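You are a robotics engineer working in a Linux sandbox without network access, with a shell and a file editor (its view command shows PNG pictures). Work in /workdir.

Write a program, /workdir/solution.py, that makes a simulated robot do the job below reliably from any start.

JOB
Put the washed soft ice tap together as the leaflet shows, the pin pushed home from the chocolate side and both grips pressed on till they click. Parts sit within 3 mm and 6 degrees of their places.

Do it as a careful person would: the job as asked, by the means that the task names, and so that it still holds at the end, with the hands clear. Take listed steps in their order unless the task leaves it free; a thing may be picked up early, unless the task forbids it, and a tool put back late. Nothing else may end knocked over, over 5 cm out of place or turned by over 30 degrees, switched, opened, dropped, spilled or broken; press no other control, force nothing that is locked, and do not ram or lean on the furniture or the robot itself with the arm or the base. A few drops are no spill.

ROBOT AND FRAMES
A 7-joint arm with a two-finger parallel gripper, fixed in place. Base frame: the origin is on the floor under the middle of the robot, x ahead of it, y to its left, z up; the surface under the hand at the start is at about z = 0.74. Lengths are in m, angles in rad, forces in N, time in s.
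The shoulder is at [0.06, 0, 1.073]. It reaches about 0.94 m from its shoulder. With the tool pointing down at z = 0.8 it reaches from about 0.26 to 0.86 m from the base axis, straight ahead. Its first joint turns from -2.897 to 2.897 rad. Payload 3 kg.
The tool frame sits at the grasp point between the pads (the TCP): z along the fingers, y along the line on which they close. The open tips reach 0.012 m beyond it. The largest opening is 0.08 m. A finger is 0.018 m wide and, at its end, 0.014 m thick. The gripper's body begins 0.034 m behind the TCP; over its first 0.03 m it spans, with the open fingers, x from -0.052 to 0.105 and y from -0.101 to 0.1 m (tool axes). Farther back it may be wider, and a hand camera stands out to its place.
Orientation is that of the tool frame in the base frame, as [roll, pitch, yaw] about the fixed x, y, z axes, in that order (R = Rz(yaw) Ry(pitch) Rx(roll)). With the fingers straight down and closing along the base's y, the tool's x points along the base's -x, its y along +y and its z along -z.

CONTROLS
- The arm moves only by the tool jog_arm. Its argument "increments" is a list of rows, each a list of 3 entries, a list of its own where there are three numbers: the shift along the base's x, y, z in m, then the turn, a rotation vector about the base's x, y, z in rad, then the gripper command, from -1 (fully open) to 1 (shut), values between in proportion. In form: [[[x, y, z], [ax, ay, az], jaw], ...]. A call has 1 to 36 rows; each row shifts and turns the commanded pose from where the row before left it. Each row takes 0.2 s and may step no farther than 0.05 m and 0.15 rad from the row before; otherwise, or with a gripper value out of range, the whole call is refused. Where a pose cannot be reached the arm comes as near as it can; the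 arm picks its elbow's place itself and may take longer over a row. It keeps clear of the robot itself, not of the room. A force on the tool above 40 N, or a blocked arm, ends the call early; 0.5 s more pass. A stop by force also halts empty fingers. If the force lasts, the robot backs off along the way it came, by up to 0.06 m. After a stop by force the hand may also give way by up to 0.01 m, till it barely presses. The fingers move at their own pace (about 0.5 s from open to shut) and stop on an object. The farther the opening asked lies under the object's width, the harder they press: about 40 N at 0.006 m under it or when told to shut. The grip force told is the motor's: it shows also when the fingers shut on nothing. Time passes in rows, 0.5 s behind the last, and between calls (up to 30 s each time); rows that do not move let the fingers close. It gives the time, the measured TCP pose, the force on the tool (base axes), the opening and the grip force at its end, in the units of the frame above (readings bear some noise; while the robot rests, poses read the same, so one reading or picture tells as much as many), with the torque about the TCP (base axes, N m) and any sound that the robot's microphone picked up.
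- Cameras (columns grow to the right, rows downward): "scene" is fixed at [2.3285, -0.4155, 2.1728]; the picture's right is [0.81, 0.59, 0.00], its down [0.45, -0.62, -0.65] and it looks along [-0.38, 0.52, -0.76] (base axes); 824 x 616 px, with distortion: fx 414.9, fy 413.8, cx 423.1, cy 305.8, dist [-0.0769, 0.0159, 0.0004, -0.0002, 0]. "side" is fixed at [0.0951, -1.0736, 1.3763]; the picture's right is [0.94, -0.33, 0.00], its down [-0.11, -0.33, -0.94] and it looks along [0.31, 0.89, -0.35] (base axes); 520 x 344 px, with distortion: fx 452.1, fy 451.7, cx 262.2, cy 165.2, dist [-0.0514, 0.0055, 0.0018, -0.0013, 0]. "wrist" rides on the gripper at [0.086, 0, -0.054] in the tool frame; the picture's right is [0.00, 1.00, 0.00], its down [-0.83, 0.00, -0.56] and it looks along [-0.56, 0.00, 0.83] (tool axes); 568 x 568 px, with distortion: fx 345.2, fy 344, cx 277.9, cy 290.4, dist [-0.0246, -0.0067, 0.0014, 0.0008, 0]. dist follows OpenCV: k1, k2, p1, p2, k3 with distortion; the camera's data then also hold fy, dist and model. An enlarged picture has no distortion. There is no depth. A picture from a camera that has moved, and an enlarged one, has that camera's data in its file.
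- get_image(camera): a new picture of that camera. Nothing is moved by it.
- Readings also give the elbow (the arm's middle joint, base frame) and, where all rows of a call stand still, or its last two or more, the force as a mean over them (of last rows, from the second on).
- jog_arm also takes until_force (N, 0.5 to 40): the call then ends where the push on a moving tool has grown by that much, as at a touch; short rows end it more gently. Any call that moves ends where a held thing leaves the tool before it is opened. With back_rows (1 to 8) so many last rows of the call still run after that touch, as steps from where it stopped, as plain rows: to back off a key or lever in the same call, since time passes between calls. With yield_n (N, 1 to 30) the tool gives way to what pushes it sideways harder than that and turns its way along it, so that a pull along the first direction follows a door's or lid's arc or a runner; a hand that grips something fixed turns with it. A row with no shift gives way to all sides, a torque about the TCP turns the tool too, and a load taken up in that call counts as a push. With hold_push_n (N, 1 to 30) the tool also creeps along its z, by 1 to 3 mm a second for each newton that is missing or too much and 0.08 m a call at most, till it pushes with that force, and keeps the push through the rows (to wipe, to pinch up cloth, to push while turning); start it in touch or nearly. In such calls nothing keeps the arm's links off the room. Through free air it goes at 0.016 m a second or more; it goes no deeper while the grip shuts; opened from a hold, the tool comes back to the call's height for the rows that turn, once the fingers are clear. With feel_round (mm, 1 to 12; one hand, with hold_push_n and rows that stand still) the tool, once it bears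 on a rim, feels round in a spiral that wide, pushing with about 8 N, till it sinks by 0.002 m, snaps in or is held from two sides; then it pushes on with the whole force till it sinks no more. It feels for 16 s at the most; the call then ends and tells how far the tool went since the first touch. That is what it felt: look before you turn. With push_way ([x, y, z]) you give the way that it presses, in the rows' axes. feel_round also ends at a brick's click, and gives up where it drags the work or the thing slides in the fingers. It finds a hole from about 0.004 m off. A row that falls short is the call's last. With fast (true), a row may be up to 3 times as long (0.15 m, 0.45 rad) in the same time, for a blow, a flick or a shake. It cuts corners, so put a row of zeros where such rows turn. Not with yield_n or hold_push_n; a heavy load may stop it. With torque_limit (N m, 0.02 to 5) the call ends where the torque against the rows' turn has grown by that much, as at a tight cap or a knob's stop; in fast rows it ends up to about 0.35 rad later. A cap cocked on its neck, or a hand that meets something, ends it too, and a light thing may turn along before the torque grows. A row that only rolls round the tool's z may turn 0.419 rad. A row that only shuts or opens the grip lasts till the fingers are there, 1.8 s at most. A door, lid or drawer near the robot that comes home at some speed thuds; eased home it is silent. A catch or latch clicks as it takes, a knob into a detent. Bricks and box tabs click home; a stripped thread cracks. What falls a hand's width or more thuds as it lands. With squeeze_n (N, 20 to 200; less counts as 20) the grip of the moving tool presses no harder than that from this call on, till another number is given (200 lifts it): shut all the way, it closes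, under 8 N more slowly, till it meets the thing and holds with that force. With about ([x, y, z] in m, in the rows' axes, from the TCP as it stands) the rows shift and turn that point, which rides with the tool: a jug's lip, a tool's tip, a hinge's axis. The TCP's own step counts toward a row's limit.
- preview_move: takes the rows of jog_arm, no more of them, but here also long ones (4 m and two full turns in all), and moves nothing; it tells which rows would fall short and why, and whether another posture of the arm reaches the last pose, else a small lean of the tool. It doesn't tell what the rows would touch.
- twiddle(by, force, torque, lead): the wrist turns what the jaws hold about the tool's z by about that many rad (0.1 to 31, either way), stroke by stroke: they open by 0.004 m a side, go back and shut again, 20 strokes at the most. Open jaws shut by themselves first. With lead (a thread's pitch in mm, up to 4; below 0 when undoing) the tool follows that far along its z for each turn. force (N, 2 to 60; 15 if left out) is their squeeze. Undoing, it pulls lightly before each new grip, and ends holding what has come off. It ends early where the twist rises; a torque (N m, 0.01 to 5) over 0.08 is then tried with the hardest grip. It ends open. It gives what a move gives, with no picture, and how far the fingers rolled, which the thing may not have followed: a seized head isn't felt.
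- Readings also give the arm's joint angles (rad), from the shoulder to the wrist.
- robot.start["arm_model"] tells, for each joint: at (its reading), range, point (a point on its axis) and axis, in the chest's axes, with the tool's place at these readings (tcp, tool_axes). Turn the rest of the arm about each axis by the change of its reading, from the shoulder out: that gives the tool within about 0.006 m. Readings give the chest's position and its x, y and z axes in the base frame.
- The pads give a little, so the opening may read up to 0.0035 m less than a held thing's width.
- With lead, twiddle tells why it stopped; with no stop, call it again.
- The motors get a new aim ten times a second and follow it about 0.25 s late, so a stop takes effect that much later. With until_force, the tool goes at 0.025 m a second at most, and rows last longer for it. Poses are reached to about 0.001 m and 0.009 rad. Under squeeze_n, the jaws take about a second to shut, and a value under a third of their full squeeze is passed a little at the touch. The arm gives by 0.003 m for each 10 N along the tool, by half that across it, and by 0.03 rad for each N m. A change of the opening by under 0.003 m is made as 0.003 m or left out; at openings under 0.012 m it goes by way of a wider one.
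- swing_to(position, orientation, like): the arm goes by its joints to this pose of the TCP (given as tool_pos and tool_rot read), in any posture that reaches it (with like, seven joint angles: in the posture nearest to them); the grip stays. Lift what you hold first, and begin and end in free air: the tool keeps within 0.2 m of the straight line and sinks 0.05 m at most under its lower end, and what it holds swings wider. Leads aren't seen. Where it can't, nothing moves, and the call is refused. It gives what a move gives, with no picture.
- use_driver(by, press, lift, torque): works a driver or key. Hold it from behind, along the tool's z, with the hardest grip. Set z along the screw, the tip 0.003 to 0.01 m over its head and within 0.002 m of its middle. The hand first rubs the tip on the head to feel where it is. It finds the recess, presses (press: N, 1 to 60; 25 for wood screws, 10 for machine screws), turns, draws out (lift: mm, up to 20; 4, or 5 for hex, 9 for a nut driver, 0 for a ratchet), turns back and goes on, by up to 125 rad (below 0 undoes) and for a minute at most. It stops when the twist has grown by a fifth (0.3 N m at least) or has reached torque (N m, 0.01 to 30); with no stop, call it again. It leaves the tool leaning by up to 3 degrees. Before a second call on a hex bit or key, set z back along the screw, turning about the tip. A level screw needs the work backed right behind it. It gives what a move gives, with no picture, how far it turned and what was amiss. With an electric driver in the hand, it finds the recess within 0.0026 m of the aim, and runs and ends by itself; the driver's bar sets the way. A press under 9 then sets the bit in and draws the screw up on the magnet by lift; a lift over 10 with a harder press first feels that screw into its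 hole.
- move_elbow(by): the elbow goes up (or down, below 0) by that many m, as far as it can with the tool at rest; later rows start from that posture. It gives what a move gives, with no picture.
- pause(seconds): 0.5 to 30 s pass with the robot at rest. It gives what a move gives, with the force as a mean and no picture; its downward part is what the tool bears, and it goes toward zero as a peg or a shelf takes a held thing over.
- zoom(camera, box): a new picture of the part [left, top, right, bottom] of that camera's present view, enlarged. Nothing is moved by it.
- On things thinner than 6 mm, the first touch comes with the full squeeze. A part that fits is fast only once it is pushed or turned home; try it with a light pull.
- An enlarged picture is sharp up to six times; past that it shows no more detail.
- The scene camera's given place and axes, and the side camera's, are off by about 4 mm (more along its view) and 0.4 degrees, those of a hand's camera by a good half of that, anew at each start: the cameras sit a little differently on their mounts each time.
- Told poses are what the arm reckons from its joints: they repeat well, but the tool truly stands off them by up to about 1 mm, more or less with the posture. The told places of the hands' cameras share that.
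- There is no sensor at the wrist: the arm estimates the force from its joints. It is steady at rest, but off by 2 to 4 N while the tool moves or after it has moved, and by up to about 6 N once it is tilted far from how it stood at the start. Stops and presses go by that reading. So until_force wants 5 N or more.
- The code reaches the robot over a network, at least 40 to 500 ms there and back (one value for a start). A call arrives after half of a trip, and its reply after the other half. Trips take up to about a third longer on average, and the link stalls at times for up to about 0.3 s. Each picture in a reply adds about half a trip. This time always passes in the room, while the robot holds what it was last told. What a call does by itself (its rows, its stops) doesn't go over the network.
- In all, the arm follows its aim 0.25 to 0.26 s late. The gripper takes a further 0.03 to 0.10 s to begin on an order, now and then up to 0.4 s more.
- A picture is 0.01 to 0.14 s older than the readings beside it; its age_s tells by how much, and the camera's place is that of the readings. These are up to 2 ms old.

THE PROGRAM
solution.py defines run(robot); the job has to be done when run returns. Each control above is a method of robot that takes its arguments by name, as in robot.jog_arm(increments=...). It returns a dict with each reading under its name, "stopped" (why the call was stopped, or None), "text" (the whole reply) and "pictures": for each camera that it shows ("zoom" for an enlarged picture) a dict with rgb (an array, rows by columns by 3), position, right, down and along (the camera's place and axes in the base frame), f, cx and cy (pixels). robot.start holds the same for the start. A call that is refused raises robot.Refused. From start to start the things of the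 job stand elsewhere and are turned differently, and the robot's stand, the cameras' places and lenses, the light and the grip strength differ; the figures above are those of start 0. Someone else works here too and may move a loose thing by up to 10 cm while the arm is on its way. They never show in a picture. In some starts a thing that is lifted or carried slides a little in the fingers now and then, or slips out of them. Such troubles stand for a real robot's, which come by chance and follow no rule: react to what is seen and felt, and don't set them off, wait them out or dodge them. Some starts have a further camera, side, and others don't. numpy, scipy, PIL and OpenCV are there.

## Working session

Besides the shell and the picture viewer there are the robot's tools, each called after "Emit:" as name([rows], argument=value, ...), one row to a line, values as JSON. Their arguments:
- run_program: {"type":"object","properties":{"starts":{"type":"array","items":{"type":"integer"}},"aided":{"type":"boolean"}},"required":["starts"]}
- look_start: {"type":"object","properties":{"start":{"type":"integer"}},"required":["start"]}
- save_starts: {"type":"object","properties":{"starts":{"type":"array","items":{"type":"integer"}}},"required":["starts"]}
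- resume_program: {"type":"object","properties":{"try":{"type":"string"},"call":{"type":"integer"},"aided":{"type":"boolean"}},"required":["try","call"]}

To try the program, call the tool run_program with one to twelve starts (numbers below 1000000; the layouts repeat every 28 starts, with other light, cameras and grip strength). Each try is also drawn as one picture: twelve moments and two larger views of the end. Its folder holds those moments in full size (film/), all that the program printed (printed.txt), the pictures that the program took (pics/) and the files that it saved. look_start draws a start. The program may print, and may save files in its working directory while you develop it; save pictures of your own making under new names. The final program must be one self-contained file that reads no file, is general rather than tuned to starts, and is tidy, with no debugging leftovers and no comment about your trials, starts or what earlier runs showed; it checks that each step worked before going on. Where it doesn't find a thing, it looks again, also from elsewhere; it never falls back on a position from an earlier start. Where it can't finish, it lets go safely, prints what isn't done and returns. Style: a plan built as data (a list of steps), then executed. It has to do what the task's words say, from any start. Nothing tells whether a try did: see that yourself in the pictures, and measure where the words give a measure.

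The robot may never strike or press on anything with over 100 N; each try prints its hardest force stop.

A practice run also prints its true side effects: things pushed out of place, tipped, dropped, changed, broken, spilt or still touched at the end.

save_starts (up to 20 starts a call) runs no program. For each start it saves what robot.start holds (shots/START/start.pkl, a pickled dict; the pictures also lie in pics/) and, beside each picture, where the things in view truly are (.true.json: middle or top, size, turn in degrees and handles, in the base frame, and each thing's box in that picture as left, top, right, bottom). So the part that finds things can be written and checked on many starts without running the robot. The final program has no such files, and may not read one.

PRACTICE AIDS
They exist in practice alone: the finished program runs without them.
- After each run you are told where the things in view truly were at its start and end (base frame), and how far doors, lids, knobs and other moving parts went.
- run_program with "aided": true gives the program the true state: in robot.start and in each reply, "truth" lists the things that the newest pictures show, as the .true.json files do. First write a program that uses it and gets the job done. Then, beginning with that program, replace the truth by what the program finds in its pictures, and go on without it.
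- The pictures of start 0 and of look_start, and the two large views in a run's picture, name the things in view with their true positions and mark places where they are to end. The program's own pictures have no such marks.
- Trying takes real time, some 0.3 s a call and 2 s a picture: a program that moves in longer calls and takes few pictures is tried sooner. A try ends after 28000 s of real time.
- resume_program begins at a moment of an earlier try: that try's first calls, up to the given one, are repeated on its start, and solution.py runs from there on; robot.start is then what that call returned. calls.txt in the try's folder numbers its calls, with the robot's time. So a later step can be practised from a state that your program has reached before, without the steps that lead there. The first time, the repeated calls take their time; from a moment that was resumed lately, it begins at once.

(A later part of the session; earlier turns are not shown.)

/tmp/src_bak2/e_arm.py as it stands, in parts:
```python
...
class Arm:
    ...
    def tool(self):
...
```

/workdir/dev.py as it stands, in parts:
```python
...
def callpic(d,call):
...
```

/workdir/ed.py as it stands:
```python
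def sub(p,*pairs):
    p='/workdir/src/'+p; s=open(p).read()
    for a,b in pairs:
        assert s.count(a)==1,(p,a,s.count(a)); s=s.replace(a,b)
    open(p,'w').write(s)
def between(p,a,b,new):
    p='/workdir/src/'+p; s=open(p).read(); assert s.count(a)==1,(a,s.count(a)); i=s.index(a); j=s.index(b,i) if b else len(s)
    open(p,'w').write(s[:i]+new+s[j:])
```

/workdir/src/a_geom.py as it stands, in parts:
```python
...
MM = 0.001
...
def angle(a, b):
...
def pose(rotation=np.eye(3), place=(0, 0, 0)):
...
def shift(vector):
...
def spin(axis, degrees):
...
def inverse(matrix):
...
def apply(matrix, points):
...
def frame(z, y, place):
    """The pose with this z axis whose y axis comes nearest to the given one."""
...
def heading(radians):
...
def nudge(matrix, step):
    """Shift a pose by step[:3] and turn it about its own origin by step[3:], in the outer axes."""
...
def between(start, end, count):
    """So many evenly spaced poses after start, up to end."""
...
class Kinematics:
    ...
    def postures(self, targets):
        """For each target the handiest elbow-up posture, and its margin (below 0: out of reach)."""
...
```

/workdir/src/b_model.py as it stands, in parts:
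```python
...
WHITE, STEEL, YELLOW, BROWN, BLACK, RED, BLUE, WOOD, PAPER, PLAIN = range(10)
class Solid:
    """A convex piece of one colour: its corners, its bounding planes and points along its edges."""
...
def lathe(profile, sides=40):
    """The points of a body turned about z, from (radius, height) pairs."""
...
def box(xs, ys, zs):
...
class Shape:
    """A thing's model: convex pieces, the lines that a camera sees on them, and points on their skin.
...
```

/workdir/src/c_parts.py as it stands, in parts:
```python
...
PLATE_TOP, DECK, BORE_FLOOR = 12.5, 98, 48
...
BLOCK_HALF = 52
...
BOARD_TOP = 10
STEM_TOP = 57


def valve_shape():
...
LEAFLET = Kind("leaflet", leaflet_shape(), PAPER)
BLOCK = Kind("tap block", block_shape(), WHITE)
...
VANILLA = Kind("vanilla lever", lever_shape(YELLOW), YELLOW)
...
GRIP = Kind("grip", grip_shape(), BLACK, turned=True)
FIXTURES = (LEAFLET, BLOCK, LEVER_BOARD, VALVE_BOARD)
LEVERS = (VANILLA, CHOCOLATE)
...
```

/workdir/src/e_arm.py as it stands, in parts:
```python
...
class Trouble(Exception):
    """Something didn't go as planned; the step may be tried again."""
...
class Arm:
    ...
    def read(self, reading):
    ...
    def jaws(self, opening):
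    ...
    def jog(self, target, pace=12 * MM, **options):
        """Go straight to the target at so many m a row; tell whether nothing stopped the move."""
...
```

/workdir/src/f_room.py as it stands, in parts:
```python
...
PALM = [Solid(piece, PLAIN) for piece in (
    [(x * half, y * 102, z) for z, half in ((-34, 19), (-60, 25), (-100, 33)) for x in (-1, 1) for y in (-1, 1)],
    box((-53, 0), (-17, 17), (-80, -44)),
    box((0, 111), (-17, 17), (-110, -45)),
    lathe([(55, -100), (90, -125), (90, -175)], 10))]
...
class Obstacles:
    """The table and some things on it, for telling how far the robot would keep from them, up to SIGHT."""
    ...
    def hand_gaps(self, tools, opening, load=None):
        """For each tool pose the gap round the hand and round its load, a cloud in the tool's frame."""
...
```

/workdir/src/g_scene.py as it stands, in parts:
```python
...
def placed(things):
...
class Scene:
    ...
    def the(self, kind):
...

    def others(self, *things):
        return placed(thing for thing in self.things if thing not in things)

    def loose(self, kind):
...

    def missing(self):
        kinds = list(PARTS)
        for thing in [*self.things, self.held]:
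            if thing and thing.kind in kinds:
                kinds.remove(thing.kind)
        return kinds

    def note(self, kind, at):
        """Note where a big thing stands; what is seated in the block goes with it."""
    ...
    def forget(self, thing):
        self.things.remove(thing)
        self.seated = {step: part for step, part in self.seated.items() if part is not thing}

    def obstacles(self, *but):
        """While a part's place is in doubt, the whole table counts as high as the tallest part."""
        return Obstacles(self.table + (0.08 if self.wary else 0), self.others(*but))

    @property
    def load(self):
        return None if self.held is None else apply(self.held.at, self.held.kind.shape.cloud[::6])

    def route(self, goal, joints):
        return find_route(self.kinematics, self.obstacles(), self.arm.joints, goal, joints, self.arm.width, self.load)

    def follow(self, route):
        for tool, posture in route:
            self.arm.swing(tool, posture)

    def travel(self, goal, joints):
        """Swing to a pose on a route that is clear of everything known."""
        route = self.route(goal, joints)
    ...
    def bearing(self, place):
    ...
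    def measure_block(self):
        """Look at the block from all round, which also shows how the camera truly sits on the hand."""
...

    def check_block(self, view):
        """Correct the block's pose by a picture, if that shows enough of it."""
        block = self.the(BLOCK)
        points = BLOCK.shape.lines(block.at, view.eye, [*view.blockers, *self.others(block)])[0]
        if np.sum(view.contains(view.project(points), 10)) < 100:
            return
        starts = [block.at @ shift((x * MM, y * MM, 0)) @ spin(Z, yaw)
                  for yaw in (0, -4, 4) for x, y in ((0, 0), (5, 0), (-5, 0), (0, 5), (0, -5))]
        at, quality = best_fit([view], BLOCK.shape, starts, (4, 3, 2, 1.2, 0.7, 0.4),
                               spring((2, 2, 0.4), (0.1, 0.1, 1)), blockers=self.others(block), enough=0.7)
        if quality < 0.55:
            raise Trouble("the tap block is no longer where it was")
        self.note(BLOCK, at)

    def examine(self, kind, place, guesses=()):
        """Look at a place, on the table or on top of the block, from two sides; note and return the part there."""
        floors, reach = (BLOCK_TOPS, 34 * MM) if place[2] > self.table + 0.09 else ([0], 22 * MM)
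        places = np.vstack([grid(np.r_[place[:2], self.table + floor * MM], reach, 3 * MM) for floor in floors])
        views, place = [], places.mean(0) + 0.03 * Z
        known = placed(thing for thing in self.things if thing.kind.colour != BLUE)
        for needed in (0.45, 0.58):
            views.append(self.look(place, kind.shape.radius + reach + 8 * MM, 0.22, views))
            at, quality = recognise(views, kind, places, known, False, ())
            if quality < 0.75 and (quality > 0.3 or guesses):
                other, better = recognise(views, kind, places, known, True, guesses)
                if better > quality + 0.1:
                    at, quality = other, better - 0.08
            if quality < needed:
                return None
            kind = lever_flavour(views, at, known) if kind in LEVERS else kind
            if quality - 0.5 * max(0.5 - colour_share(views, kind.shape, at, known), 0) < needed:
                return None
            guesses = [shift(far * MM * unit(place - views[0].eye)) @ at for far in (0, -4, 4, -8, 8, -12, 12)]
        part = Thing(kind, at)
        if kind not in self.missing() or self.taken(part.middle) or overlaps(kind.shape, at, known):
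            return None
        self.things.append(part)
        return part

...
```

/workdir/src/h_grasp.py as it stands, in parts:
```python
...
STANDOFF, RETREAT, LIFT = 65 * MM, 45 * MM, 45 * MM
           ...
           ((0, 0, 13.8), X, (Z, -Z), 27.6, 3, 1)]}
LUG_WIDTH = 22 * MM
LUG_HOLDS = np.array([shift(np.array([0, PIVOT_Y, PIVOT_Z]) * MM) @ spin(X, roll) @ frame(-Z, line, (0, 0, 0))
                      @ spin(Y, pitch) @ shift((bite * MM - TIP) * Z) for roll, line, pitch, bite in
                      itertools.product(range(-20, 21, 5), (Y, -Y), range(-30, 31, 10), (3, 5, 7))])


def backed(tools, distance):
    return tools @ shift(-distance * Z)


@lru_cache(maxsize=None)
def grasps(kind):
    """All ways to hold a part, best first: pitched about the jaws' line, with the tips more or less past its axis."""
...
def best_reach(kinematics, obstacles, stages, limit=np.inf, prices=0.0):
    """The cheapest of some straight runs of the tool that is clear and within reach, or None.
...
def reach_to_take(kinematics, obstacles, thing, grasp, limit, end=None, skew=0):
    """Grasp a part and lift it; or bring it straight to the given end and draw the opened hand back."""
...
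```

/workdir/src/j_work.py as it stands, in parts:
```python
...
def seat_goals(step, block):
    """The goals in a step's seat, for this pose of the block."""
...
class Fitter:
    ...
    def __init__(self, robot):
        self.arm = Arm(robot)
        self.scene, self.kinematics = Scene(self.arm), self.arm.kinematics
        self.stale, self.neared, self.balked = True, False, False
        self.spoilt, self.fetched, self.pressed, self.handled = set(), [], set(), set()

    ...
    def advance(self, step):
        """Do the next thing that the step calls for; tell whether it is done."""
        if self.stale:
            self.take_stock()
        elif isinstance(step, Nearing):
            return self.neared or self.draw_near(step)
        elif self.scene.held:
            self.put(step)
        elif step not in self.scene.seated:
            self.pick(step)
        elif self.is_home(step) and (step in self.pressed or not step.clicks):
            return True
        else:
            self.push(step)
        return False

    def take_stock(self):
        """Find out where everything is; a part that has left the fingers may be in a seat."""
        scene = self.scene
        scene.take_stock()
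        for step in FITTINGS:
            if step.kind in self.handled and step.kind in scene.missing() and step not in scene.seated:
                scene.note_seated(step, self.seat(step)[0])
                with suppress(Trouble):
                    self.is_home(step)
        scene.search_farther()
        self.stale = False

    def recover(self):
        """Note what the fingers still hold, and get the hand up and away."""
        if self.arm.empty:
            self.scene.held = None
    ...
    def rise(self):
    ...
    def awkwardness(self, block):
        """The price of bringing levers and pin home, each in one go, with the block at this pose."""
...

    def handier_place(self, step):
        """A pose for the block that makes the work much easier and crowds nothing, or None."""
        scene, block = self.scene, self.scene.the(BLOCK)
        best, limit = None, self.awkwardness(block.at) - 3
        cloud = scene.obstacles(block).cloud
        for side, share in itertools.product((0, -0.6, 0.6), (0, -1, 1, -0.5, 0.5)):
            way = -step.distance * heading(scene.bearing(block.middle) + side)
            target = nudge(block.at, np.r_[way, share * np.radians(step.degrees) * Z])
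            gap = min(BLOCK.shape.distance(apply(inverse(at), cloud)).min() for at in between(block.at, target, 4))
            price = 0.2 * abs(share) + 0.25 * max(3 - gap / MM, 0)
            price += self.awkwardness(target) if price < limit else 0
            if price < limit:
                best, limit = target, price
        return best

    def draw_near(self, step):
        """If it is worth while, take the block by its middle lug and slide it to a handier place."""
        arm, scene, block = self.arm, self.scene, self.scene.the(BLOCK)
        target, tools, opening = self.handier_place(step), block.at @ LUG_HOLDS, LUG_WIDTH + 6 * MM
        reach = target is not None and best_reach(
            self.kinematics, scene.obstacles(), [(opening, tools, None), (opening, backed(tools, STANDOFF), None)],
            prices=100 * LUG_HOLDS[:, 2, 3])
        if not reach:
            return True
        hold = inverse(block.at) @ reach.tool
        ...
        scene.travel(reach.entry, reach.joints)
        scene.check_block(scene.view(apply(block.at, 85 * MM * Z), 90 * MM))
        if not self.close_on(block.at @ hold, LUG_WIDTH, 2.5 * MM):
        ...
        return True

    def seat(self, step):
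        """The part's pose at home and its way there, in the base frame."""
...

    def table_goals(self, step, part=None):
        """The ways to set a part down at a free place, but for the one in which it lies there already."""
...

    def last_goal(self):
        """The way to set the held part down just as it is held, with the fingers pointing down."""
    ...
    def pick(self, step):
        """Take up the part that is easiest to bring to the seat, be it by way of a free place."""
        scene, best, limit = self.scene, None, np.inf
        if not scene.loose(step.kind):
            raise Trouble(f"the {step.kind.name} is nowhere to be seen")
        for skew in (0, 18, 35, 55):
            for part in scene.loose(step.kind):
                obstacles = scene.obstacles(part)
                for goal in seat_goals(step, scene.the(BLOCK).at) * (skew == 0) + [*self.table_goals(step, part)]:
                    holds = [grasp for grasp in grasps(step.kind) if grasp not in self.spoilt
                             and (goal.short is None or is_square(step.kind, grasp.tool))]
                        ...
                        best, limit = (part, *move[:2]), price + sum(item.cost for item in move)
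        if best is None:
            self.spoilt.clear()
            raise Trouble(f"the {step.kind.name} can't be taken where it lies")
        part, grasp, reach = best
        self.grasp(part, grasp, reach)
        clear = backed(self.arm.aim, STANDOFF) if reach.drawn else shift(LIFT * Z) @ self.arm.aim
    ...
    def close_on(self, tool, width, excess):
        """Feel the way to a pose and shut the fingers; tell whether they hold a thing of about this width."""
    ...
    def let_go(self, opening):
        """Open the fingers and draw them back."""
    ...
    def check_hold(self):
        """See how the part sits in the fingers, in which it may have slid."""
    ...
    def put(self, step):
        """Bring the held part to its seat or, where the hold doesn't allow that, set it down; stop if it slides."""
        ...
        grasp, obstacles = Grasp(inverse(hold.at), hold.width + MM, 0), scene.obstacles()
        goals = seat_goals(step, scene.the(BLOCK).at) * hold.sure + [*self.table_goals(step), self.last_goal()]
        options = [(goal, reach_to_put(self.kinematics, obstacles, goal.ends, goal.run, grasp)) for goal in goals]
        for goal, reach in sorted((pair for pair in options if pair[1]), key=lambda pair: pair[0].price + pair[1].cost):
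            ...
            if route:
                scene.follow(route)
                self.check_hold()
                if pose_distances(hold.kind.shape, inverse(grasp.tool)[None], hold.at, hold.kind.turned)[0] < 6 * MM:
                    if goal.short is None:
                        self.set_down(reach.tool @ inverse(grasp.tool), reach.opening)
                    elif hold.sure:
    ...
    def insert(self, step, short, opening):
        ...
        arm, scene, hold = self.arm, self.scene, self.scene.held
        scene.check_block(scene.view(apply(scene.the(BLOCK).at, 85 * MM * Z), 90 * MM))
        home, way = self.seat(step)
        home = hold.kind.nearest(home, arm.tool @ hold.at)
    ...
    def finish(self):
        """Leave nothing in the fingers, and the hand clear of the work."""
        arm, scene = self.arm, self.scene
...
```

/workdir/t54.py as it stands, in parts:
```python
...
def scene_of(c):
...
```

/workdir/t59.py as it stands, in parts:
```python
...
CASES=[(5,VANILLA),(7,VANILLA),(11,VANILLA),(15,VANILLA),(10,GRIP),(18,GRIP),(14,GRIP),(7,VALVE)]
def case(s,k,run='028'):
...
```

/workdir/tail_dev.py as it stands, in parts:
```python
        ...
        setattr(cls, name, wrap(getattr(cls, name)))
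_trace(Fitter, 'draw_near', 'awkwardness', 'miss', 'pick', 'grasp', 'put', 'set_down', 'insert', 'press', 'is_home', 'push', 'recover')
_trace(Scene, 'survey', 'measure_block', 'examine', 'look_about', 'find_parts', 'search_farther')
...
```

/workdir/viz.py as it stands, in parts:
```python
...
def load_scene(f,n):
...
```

View /workdir/v/a.png

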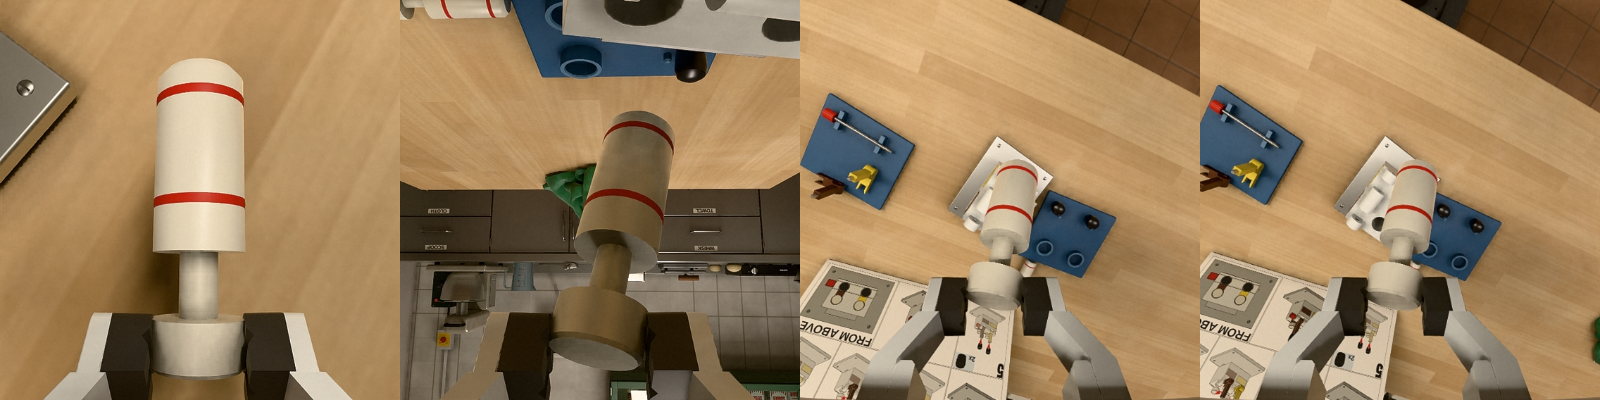

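```bash
cd /workdir && grep -v "^   [0-9]" runs/028_start10/log.txt | sed -n '/valve isn/,/PICK slide the van/p' | grep -v "FIND_P\|MEASURE\|SURVEY\|miss ->\|fit check_\|fit grasp" | cut -c1-130 | awk '/^EXAMINE/{e=$0; next} /fit recognise/{r=$0; next} /examine ->/{ if (e ~ /valve/) print e, "|", substr(r,16,45), $0; next} {print}' | sed -n '1,70p' | cut -c1-150; python3 - <<'EOF'
from dev import *
d='runs/028_start10'; E=pickle.load(open(d+'/examined.pkl','rb'))
L=[l.split() for l in open(d+'/calls.txt')]; P=[int(l[0]) for l in L if l[-1] in('zoom','get_image')]
N=[n for n in sorted(E) if E[n]['place'][2]>E[n]['table']+0.09 and E[n]['kind']=='valve']; print(N)
ims=[cv2.resize(cv2.imread(callpic(d,min(p for p in P if p>n))),(400,400)) for n in N[:4]]
cv2.imwrite('v/a.png',np.hstack(ims))
EOF
```

```text
TROUBLE in is_home: the valve isn't in its seat
IS_HOME drop a valve into the chocolate bore cpu72
  fit is_home q0.22 at[674.4 112.3 838.1] tilt0 d[ 0.2  0.1 11.8][ 0.3 -0.3  0. ] true[ 11.6 -22.3  11.9]
  fit is_home q0.23 at[674.1 111.8 823.8] tilt1 d[-0.5 -0.2 -2.3][ 0.3 -0.7 -0. ] true[ 11.9 -21.8  26.2]
  fit is_home q0.22 at[674.1 111.7 824.4] tilt1 d[ 0.1 -0.4 -1.7][ 0.6 -0.  -0. ] true[ 11.9 -21.7  25.6]
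TROUBLE in is_home: the valve isn't in its seat
SEARCH_FARTHER cpu74
EXAMINE valve [710.  68. 837.] cpu74 |  q0.83 at[686.6  89.8 848.7] tilt90 d[ 0.4  1   examine -> valve
PICK drop a valve into the vanilla bore cpu77
GRASP grasp z[-0.5   0.   -0.87] p[ 4.  0. 79.] c0.3 reach z[ 0.43 -0.25 -0.87] c0.1 o40 cpu79
PUT drop a valve into the vanilla bore cpu79
INSERT drop a valve into the vanilla bore 0.0 0.032 cpu80
PRESS drop a valve into the vanilla bore 0.0 cpu80
  press -> 53.2
PUT drop a valve into the vanilla bore cpu81
SET_DOWN 0.032 cpu81
EXAMINE valve [394. 331. 775.] cpu81 |  q0.86 at[382.  329.7 751.2] tilt90 d[-0.   1   examine -> valve
EXAMINE valve [687.  90. 849.] cpu94 |  q0.35 at[689.4  80.7 870.2] tilt47 d[-0.  -0   examine -> None
EXAMINE valve [382. 330. 751.] cpu99 |  q0.82 at[381.9 329.8 751.4] tilt90 d[-0.1  0   examine -> valve
EXAMINE valve [662. 125. 758.] cpu114 |  q0.36 at[659.5 113.3 761.8] tilt91 d[-2.3  0   examine -> None
EXAMINE valve [850. 117. 778.] cpu115 |  q0.24 at[844.3 108.2 787.8] tilt179 d[  0.4    examine -> None
EXAMINE valve [758.  65. 761.] cpu115 |  q0.27 at[762.7  56.3 761.5] tilt89 d[-1.2 -2   examine -> None
IS_HOME drop a valve into the vanilla bore cpu116
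  fit is_home q0.42 at[699.7  61.9 829.6] tilt0 d[ 0.4 -0.1  3.3][0.1 0.2 0. ] true[-9.7 19.1 26.4]
  fit is_home q0.29 at[699.6  61.8 829.9] tilt0 d[0.2 0.1 3.6][ 0.2  0.4 -0. ] true[-9.6 19.2 26.1]
  fit is_home q0.29 at[699.4  62.2 828.5] tilt0 d[0.5 0.2 2.3][-0.1  0.2 -0. ] true[-9.4 18.8 27.5]
TROUBLE in is_home: the valve isn't in its seat
IS_HOME drop a valve into the chocolate bore cpu119
  fit is_home q0.21 at[674.4 112.3 837.9] tilt0 d[ 0.2  0.  11.7][-0.1 -0.4 -0. ] true[ 15.6 -31.3  18.1]
  fit is_home q0.17 at[674.9 112.5 838.7] tilt0 d[ 0.5  0.3 12.5][-0.3  0.1  0. ] true[ 15.1 -31.5  17.3]
  fit is_home q0.18 at[674.2 111.7 824.6] tilt0 d[ 0.1 -0.2 -1.7][ 0.4  0.1 -0. ] true[ 15.8 -30.7  31.4]
TROUBLE in is_home: the valve isn't in its seat
SEARCH_FARTHER cpu122
EXAMINE valve [710.  67. 837.] cpu122 |  q0.31 at[725.2  44.3 899.1] tilt30 d[-0.1  0   examine -> None
EXAMINE valve [685. 117. 837.] cpu127 |  q0.46 at[683.1  91.5 891.3] tilt43 d[-0.   0   examine -> None
LOOK_ABOUT cpu129
EXAMINE valve [710. 152. 751.] cpu132 |  q0.43 at[706.8 129.5 761.6] tilt88 d[ 12.1 -   examine -> None
EXAMINE valve [ 842. -112.  788.] cpu133 |  q0.43 at[706.8 129.5 761.6] tilt88 d[ 12.1 -   examine -> None
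EXAMINE valve [378. 316. 757.] cpu134 |  q0.43 at[706.8 129.5 761.6] tilt88 d[ 12.1 -   examine -> None
EXAMINE valve [698.  92. 837.] cpu134 |  q0.36 at[691.   73.1 877.5] tilt151 d[-0.1 -   examine -> None
LOOK_ABOUT cpu140
EXAMINE valve [698.  56. 788.] cpu143 |  q0.51 at[691.5  74.6 761.2] tilt90 d[-21.2     examine -> None
EXAMINE valve [846. 256. 751.] cpu144 |  q0.24 at[845.4 237.5 761.2] tilt90 d[-0.3 -0   examine -> None
EXAMINE valve [846.  56. 788.] cpu145 |  q0.24 at[845.4 237.5 761.2] tilt90 d[-0.3 -0   examine -> None
PICK drop a valve into the vanilla bore cpu145
GRASP grasp z[ 0.87  0.   -0.5 ] p[-6.  0. 76.] c0.3 reach z[ 0.4   0.3  -0.86] c0.7 o40 cpu146
PUT drop a valve into the vanilla bore cpu147
INSERT drop a valve into the vanilla bore 0.0 0.032 cpu148
PUT drop a valve into the vanilla bore cpu149
   REFUSED swing_to it found no way there; nothing moved
SET_DOWN 0.032 cpu149
EXAMINE valve [489. 135. 751.] cpu149 |  q0.82 at[489.2 134.3 751.4] tilt90 d[-0.1 -0   examine -> valve
EXAMINE valve [489. 134. 751.] cpu162 |  q0.89 at[489.2 134.5 752.3] tilt90 d[-0.   0   examine -> valve
EXAMINE valve [662. 125. 759.] cpu173 |  q0.43 at[671.4 105.4 762.5] tilt89 d[ 30.5 -   examine -> None
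EXAMINE valve [762.  61. 758.] cpu174 |  q0.31 at[752.1  64.7 762.5] tilt94 d[-9.9 -1   examine -> None
EXAMINE valve [694. 141. 759.] cpu175 |  q0.36 at[687.2 122.2 772.9] tilt88 d[-1.   0   examine -> None
IS_HOME drop a valve into the vanilla bore cpu178
  fit is_home q0.27 at[699.3  62.4 838.9] tilt1 d[ 0.2  0.1 11.8][ 0.2 -0.4  0. ] true[-16.3  33.6  11.1]
  fit is_home q0.33 at[699.3  62.1 838.8] tilt1 d[ 0.2 -0.1 11.6][-0.8 -0.4  0. ] true[-16.3  33.9  11.2]
  fit is_home q0.28 at[699.1  61.5 824.4] tilt1 d[ 0.  -0.4 -2.5][ 0.6 -0.1 -0. ] true[-16.1  34.5  25.6]
TROUBLE in is_home: the valve isn't in its seat
IS_HOME drop a valve into the chocolate bore cpu181
  fit is_home q0.25 at[674.1 112.3 867.7] tilt1 d[-0.1  0.2 40.6][-0.5  0.5  0. ] true[  8.9 -16.3 -17.7]
  fit is_home q0.26 at[673.9 112.3 852.2] tilt0 d[-0.2  0.1 25. ][ 0.2 -0.   0. ] true[  9.1 -16.3  -2.2]
  fit is_home q0.23 at[673.8 112.1 828. ] tilt0 d[-0.3  0.   0.9][ 0.2  0.2 -0. ] true[  9.2 -16.1  22. ]
TROUBLE in is_home: the valve isn't in its seat
SEARCH_FARTHER cpu185
EXAMINE valve [710.  68. 838.] cpu185 |  q0.46 at[699.7  62.  849.9] tilt91 d[-0.  0.   examine -> None
EXAMINE valve [685. 118. 838.] cpu190 |  q0.82 at[683.1  95.7 850. ] tilt90 d[ 0.9 -0   examine -> valve
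PICK drop a valve into the vanilla bore cpu193
[118, 168, 215, 219, 239, 352, 356, 434, 583, 585, 605]
```

View /workdir/v/a.png

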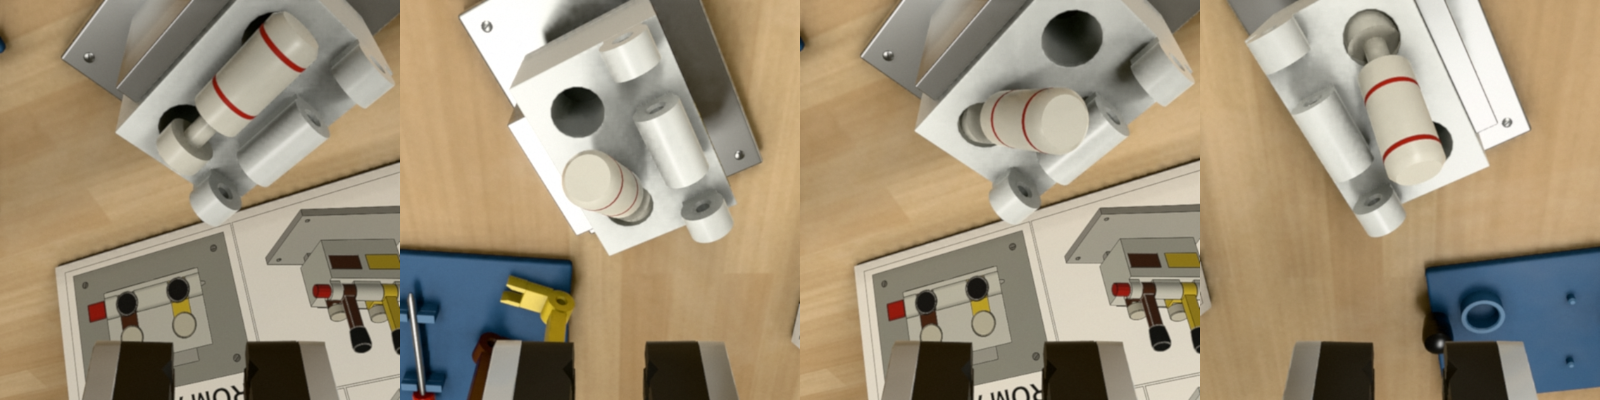

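```bash
cd /workdir && python3 - <<'EOF'
from ed import *
sub('j_work.py',
('''        """Take up the part that is easiest to bring to the seat, be it by way of a free place."""
        scene, best, limit = self.scene, None, np.inf
        if not scene.loose(step.kind):
''','''        """Take up a part that lies on the block, or else the one that is easiest to bring toward the seat."""
        scene, best, limit = self.scene, None, np.inf
        parts = [part for part in scene.loose(step.kind) if scene.on_block(part.middle)] or scene.loose(step.kind)
        if not parts:
'''),
('''            for part in scene.loose(step.kind):
                obstacles''','''            for part in parts:
                obstacles'''),
('''                scene.follow(route)
                self.check_hold()
''','''                scene.follow(route)
                if goal.short is not None:
                    scene.check_block()
                self.check_hold()
'''),
('''        scene.check_block(scene.view(apply(scene.the(BLOCK).at, 85 * MM * Z), 90 * MM))
''',''),
('scene.check_block(scene.view(apply(block.at, 85 * MM * Z), 90 * MM))','scene.check_block()'))
sub('g_scene.py',
('''    def check_block(self, view):
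        """Correct the block's pose by a picture, if that shows enough of it."""
        block = self.the(BLOCK)
''','''    def check_block(self, view=None):
        """Correct the block's pose by this picture or a new one, if that shows enough of it."""
        block = self.the(BLOCK)
        view = view or self.view(apply(block.at, 85 * MM * Z), 90 * MM)
'''),
("if place[2] > self.table + 0.09 else","if self.on_block(place) else"),
('''    def missing(self):''','''    def on_block(self, place):
        return place[2] > self.table + (DECK - 8) * MM

    def missing(self):'''))
EOF
cat > t60.py <<'EOF'
from t59 import *
import dev
G=dev.__dict__
def feas(sc,p,ob,skews=(0,18,35,55)):
    for skew in skews:
        for g in grasps(p.kind):
            r=reach_to_take(sc.kinematics,ob,p,g,np.inf,skew=skew)
            if r: return f"{skew}/{np.degrees(angle(r.tool[:3,2],-Z)):.0f}"
if __name__=='__main__':
  for s,k in [CASES[i] for i in (0,1,2,3,6,7)][int(sys.argv[1])::2]:
    F,sc,p=case(s,k); out=dict(all=feas(sc,p,sc.obstacles(p)),noblock=feas(sc,p,sc.obstacles(p,sc.the(BLOCK),*sc.seated.values())),noleaf=feas(sc,p,sc.obstacles(p,sc.the(LEAFLET))),none=feas(sc,p,Obstacles(sc.table,[])))
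    ob=sc.obstacles(p); ob.link_gaps=lambda a,b: np.ones(len(a)); out['nolink']=feas(sc,p,ob)
    w=PALM.pop(); PALM.append(Solid(lathe([(45,-100),(50,-125),(50,-175)],10),PLAIN)); out['slim']=feas(sc,p,sc.obstacles(p)); out['both']=feas(sc,p,ob); PALM[-1]=w
    print(s,k.name[:3],out,flush=True)
EOF
time (python3 t60.py 0 & python3 t60.py 1; wait)
```

```text
7 van {'all': None, 'noblock': '0/27', 'noleaf': None, 'none': '0/27', 'nolink': None, 'slim': None, 'both': '0/27'}
5 van {'all': None, 'noblock': '0/31', 'noleaf': '18/37', 'none': '0/16', 'nolink': None, 'slim': None, 'both': None}
15 van {'all': None, 'noblock': '0/60', 'noleaf': None, 'none': '0/60', 'nolink': None, 'slim': None, 'both': None}
11 van {'all': None, 'noblock': '0/28', 'noleaf': '18/13', 'none': '0/28', 'nolink': None, 'slim': None, 'both': '18/28'}
7 val {'all': None, 'noblock': '0/30', 'noleaf': '18/16', 'none': '0/30', 'nolink': '0/9', 'slim': '18/16', 'both': '0/1'}
14 gri {'all': None, 'noblock': None, 'noleaf': None, 'none': None, 'nolink': None, 'slim': None, 'both': None}
real	1m30.976s
user	1m54.978s
sys	0m0.174s
```

```bash
cd /workdir && grep -n -A8 "^def between" src/a_geom.py; grep -n -A14 "def postures" src/a_geom.py; python3 - <<'EOF'
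from ed import *
sub('h_grasp.py',
('''LUG_WIDTH = 22 * MM
''',''),
('''(3, 5, 7))])

''','''(3, 5, 7))])
BRACKET_HOLDS = np.array([frame(-Z, line, np.array([0, back, 80]) * MM) @ spin(Y, pitch) for line, back, pitch in
                          itertools.product((X, -X), (47, 48.5, 50, 51.5), range(-60, 61, 10))])
BLOCK_HOLDS = ((22 * MM, LUG_HOLDS), (71.6 * MM, BRACKET_HOLDS))
SKEWS = (0, 18, 35, 55)

'''))
between('j_work.py','    def handier_place(self, step):','    def seat(self, step):','''    def leeway(self, target):
        """How near the block would come to other things as it slides to this pose."""
        block = self.scene.the(BLOCK)
        cloud = self.scene.obstacles(*self.scene.tap).cloud
        return min(BLOCK.shape.distance(apply(inverse(at), cloud)).min() for at in between(block.at, target, 6))

    def handier_place(self, step):
        """A pose for the block that makes the work much easier and crowds nothing, or None."""
        scene, block = self.scene, self.scene.the(BLOCK)
        best, limit = None, self.awkwardness(block.at) - 3
        for side, share in itertools.product((0, -0.6, 0.6), (0, -1, 1, -0.5, 0.5)):
            way = -step.distance * heading(scene.bearing(block.middle) + side)
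            target = nudge(block.at, np.r_[way, share * np.radians(step.degrees) * Z])
            price = 0.2 * abs(share) + 0.25 * max(3 - self.leeway(target) / MM, 0)
            price += self.awkwardness(target) if price < limit else 0
            if price < limit:
                best, limit = target, price
        return best

    def slide_block(self, target):
        """Take hold of the block and slide it to this pose; tell whether the hand could get at it."""
        arm, scene, block = self.arm, self.scene, self.scene.the(BLOCK)
        for width, holds in BLOCK_HOLDS:
            tools, ends, opening = block.at @ holds, target @ holds, width + 6 * MM
            usable = scene.obstacles(*scene.tap).hand_gaps(ends, opening) > 2 * MM
            usable &= self.kinematics.postures(ends)[1] > 0.08
            stages = [(opening, backed(tools, share * STANDOFF), None) for share in (0, 1, 0.4)]
            reach = best_reach(self.kinematics, scene.obstacles(), stages,
                               prices=np.where(usable, 100 * holds[:, 2, 3], np.inf))
            if reach:
                break
        else:
            return False
        hold = inverse(block.at) @ reach.tool
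        arm.jaws(opening)
        scene.travel(reach.entry, reach.joints)
        scene.check_block()
        if not self.close_on(block.at @ hold, width, 2.5 * MM):
            self.let_go(opening)
            raise Trouble("the fingers missed the block")
        arm.jog(target @ hold, 2 * MM)
        arm.jog(arm.tool)
        moved = arm.tool @ inverse(hold)
        scene.note(BLOCK, frame(Z, moved[:3, 1], np.r_[moved[:2, 3], scene.table]))
        self.let_go(opening)
        return True

    def draw_near(self, step):
        """If it is worth while, slide the block to a handier place."""
        target = self.handier_place(step)
        if target is not None and self.slide_block(target):
            self.neared = True
            self.scene.measure_block()
        return True

    def make_way(self, part):
        """Slide the block aside for a while if that lets the hand get at this part; tell whether it does."""
        scene, place = self.scene, self.scene.the(BLOCK).at
        around = scene.obstacles(part, *scene.tap)
        takes = list(itertools.islice(((grasp, skew) for skew in SKEWS for grasp in grasps(part.kind)
                                       if reach_to_take(self.kinematics, around, part, grasp, np.inf, skew=skew)), 30))
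        for distance, side in itertools.product((0.07, 0.1, 0.14, 0.18), (0, -0.4, 0.4, -0.8, 0.8)):
            move = shift(-distance * heading(scene.bearing(place[:3, 3]) + side))
            obstacles = Obstacles(scene.table, [*around.things, *((shape, move @ at) for shape, at in placed(scene.tap))])
            if (np.linalg.norm((move @ place)[:2, 3]) > 0.52 and self.leeway(move @ place) > -2 * MM
                    and any(reach_to_take(self.kinematics, obstacles, part, grasp, grasp.cost + 4, skew=skew)
                            for grasp, skew in takes) and self.slide_block(move @ place)):
                self.block_place = place if self.block_place is None else self.block_place
                self.fetched, self.stale = [], True
                return True
        return False

    def put_block_back(self):
        """Slide the block to where it stood before it made way, or as near to that as the hand can bring it."""
        at = self.scene.the(BLOCK).at
        if not any(self.slide_block(target) for target in between(self.block_place, at, 8)[:3]):
            raise Trouble("the tap block can't be put back")
        self.block_place, self.stale = None, True

''')
sub('j_work.py',
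('''        self.stale, self.neared, self.balked = True, False, False
''','''        self.stale, self.neared, self.balked, self.block_place = True, False, False, None
'''),
('''            self.put(step)
        elif step not''','''            self.put(step)
        elif self.block_place is not None and self.fetched:
            self.put_block_back()
        elif step not'''),
('''        for skew in (0, 18, 35, 55):''','''        for skew in SKEWS:'''),
('''                for goal in seat_goals(step, scene.the(BLOCK).at) * (skew == 0) + [*self.table_goals(step, part)]:
''','''                for goal in self.goals(step, skew == 0, part):
'''),
('''        if best is None:
            self.spoilt.clear()
''','''        if best is None:
            if not self.spoilt and any(self.make_way(part) for part in parts):
                return
            self.spoilt.clear()
'''),
('''        goals = seat_goals(step, scene.the(BLOCK).at) * hold.sure + [*self.table_goals(step), self.last_goal()]
''','''        goals = [*self.goals(step, hold.sure), self.last_goal()]
'''),
('''    def last_goal(self):''','''    def goals(self, step, sure, part=None):
        """Where a part may be brought: to the table, or to its seat if the hold is sure and the block in its place."""
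        seats = seat_goals(step, self.scene.the(BLOCK).at) if sure and self.block_place is None else []
        return [*seats, *self.table_goals(step, part)]

    def last_goal(self):'''),
('''        with suppress(Trouble):
            self.rise()


def run''','''        with suppress(Trouble):
            if self.block_place is not None:
                self.put_block_back()
        with suppress(Trouble):
            self.rise()


def run'''),
('"""Leave nothing in the fingers, and the hand clear of the work."""','"""Leave nothing in the fingers, the block in its place and the hand clear of the work."""'))
sub('g_scene.py',
('''    def others(self''','''    @property
    def tap(self):
        """The block and what is seated in it."""
        return [self.the(BLOCK), *self.seated.values()]

    def others(self'''))
EOF
cat > t61.py <<'EOF'
from t59 import *
from t54 import scene_of
class Found(Exception): pass
def trial(F,sc,p):
    info=[]
    def travel(goal,joints): raise Found()
    sc.travel=travel; F.arm.jaws=lambda o: info.append(f"o{o*1000:.0f}")
    sb=F.slide_block
    def slide(t): info.append(f"{np.linalg.norm((t-sc.the(BLOCK).at)[:3,3])*1000:.0f}"); return sb(t)
    F.slide_block=slide; t0=time.process_time()
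    try: r=F.make_way(p)
    except Found: r=True
    return f"{r} {info[-3:]} {time.process_time()-t0:.0f}s"
if __name__=='__main__':
    D=pickle.load(open('drops.pkl','rb'))
    L=[CASES[i] for i in (0,1,2,3,4,7)]+['s7',5,9,119,142,248,276,313,331,0,81,125,171,202,253,327,355]
    for c in L[int(sys.argv[1])::2]:
        if c=='s7': F,sc=load_scene('runs/027_start7/scene218.pkl',7); p=sc.loose(VANILLA)[0]
        elif isinstance(c,tuple): F,sc,p=case(*c); c=c[0]
        else: F,sc,p=scene_of(D[c])
        print(c,p.kind.name[:3],trial(F,sc,p),flush=True)
EOF
time (python3 t61.py 0 & python3 t61.py 1; wait)
```

```text
91:def between(start, end, count):
92-    """So many evenly spaced poses after start, up to end."""
93-    step = difference(end, start)
94-    return [nudge(start, step * k / count) for k in range(1, count + 1)]
95-
96-
97-class Kinematics:
98-    """Forward and inverse kinematics of the arm, for many postures at once."""
99-
164:    def postures(self, targets):
165-        """For each target the handiest elbow-up posture, and its margin (below 0: out of reach)."""
166-        targets = np.asarray(targets)
167-        wrist = targets[:, :3, 3] - 0.2 * targets[:, :3, 2] - self.shoulder
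168-        bearing = np.arctan2(wrist[:, 1], wrist[:, 0])
169-        best, best_margin = np.zeros((len(targets), 7)), np.full(len(targets), -1.0)
170-        for wrist_roll, wrist_bend in ((0.0, 1.1), (1.3, 1.0), (-1.3, 1.0)):
171-            todo = np.flatnonzero((best_margin < 0.25) & self.within_reach(targets))
172-            if not len(todo):
173-                break
174-            seeds = np.tile(self.REST, (len(todo), 1))
175-            seeds[:, 0], seeds[:, 4], seeds[:, 5] = bearing[todo], wrist_roll, wrist_bend
176-            tools = self.forward(seeds)[0]
177-            wanted = targets[todo, :3, 0]
178-            seeds[:, 6] += np.arctan2(np.sum(wanted * tools[:, :3, 1], 1), np.sum(wanted * tools[:, :3, 0], 1))
5 van True ['70', 'o28'] 2s
7 van True ['70', 'o28'] 3s
11 van True ['70', 'o28'] 2s
15 van True ['70', 'o28'] 5s
10 gri False [] 3s
7 val True ['70', 'o28'] 1s
s7 van True ['70', 'o28'] 2s
9 val True ['70', 'o28'] 1s
5 gri True ['70', 'o78'] 2s
142 van False [] 1s
119 van False [] 3s
276 gri True ['70', 'o78'] 3s
248 gri True ['70', 'o78'] 2s
331 val True ['70', 'o28'] 1s
313 van True ['70', 'o28'] 1s
81 van True ['70', 'o28'] 1s
0 cho True ['140', 'o78'] 3s
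171 gri True ['70', 'o78'] 2s
253 val True ['70', 'o28'] 1s
125 gri True ['70', 'o78'] 2s
202 gri True ['70', 'o78'] 2s
355 gri True ['100', 'o78'] 4s
327 gri False ['140', '140', '180'] 8s
real	0m31.564s
user	0m56.693s
sys	0m0.340s
```

```bash
cd /workdir && python3 - <<'EOF'
from ed import *
between('j_work.py','    def put_block_back(self):','    def seat(self, step):','''    def put_block_back(self):
        if not self.slide_block(self.block_place):
            raise Trouble("the tap block can't be put back")
        self.block_place, self.stale = None, True

''')
sub('j_work.py',('postures(ends)[1] > 0.08','postures(ends)[1] > 0.03'))
s=open('tail_dev.py').read()
s=s.replace("'draw_near', ","'draw_near', 'slide_block', 'make_way', 'put_block_back', ")
open('tail_dev.py','w').write(s)
EOF
grep -m1 -B9 -A3 "stops so far" runs/028_start10/log.txt | cut -c1-230; grep -v "^   [0-9]" runs/028_start7/log.txt | grep -A3 "^GRASP.*\(askew\|drawn\)" | cut -c1-150; grep -c "askew\|drawn" runs/028*/log.txt | cut -c10-
```

```text
   461 958s swing 0  p[669.4 280.4 899.4] F[0.7 0.7 1.1] w13.6 g0  
  fit recognise q0.92 at[658.3 306.6 763.9] tilt0 d[ 0.2 -0.1  0.6][-0.1  0.1 -1.9] true[-0.3  0.4  0.1]
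  examine -> grip
FIND_PARTS cpu234
EXAMINE valve [662. 125. 758.] cpu236
   463 966s swing 0  p[623.1 163.6 890.6] F[1.  1.1 0.6] w13.6 g0  
  fit recognise q0.45 at[670.9 105.  761.9] tilt91 d[ 15.1 -16.7   0.4][  1.5   0.6 175.5] true[ 17.1 -24.   93.1]
  examine -> None
EXAMINE valve [762.  61. 758.] cpu237
   465 970s swing 0  p[710.  104.  912.5] F[ 1.4  1.3 -0.3] w10.6 g0 the force on the tool passed its limit at 47 N (the readings are from after the stop); the commanded pose is now the measured one {'stops so far': '1, the hardes
   466 972s swing 0  p[740.9   9.4 890.9] F[-0.1  2.2  0.4] w10.6 g0  {'stops so far': '1, the hardest at 47 N'}
  fit recognise q0.37 at[772.   56.7 761.7] tilt93 d[1.2 2.  0.2][2.6 1.3 0.7] true[-89.   26.3  88.3]
  fit recognise q0.31 at[771.6  58.4 761.4] tilt102 d[  3.7  18.7 -13.5][-21.3 -26.8 -43.8] true[-88.6  24.6  88.6]
GRASP grasp z[0.97 0.   0.26] p[-9.  0. 70.] c1.3 reach z[ 0.02  0.28 -0.96] c1.8 o58 askew cpu154
  fit grasp q0.93 at[522.4 668.6 752.5] tilt90 d[ 0.  -0.1 -0.1][-0.1  0.3 -0.3] true[-0.4  0.4 -0.5]
  fit check_hold q0.23 at[538.2 653.  795.3] tilt90 d[-0. -0.  0.][-0.1  0.   0. ] true[-15.2  14.    1.7]
  fit check_hold q0.57 at[539.1 651.7 811. ] tilt124 d[ 0.9 -1.4 15.8][-31.7  13.3   3. ] true[-16.1  15.3 -14. ]
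start1/log.txt:0
start10/log.txt:0
start11/log.txt:0
start12/log.txt:0
start14/log.txt:0
start15/log.txt:0
start18/log.txt:0
start19/log.txt:0
start20/log.txt:0
start4/log.txt:0
start5/log.txt:0
start7/log.txt:1
```

```bash
cd /workdir && python3 - <<'EOF'
from ed import *
sub('g_scene.py',
('''        """While a part's place is in doubt, the whole table counts as high as the tallest part."""
        return Obstacles(self.table + (0.08 if self.wary else 0), self.others(*but))
''','''        """While a part's place is in doubt, the tallest part is taken to stand all over the table and the deck."""
        if not self.wary:
            return Obstacles(self.table, self.others(*but))
        block = self.the(BLOCK)
        return Obstacles(self.table + TALLEST * MM, self.others(*but) + ([(OVER_THE_DECK, block.at)] if block else []))
'''))
sub('c_parts.py',
('''STEM_TOP = 57
''','''STEM_TOP = 57
TALLEST = 80
'''),
('''FIXTURES = (''','''OVER_THE_DECK = Shape([Solid(box((-BLOCK_HALF, BLOCK_HALF), (-38, 38), (DECK, DECK + TALLEST)), PLAIN)], spacing=8)
FIXTURES = ('''))
EOF
grep -n FIXTURES src/*.py; ./build.sh tail_spy.py tail_dev.py tail_drop.py; awk 'length>120' src/*.py
```

```text
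src/c_parts.py:137:FIXTURES = (LEAFLET, BLOCK, LEVER_BOARD, VALVE_BOARD)
2440 solution.py
            obstacles = Obstacles(scene.table, [*around.things, *((shape, move @ at) for shape, at in placed(scene.tap))])
```

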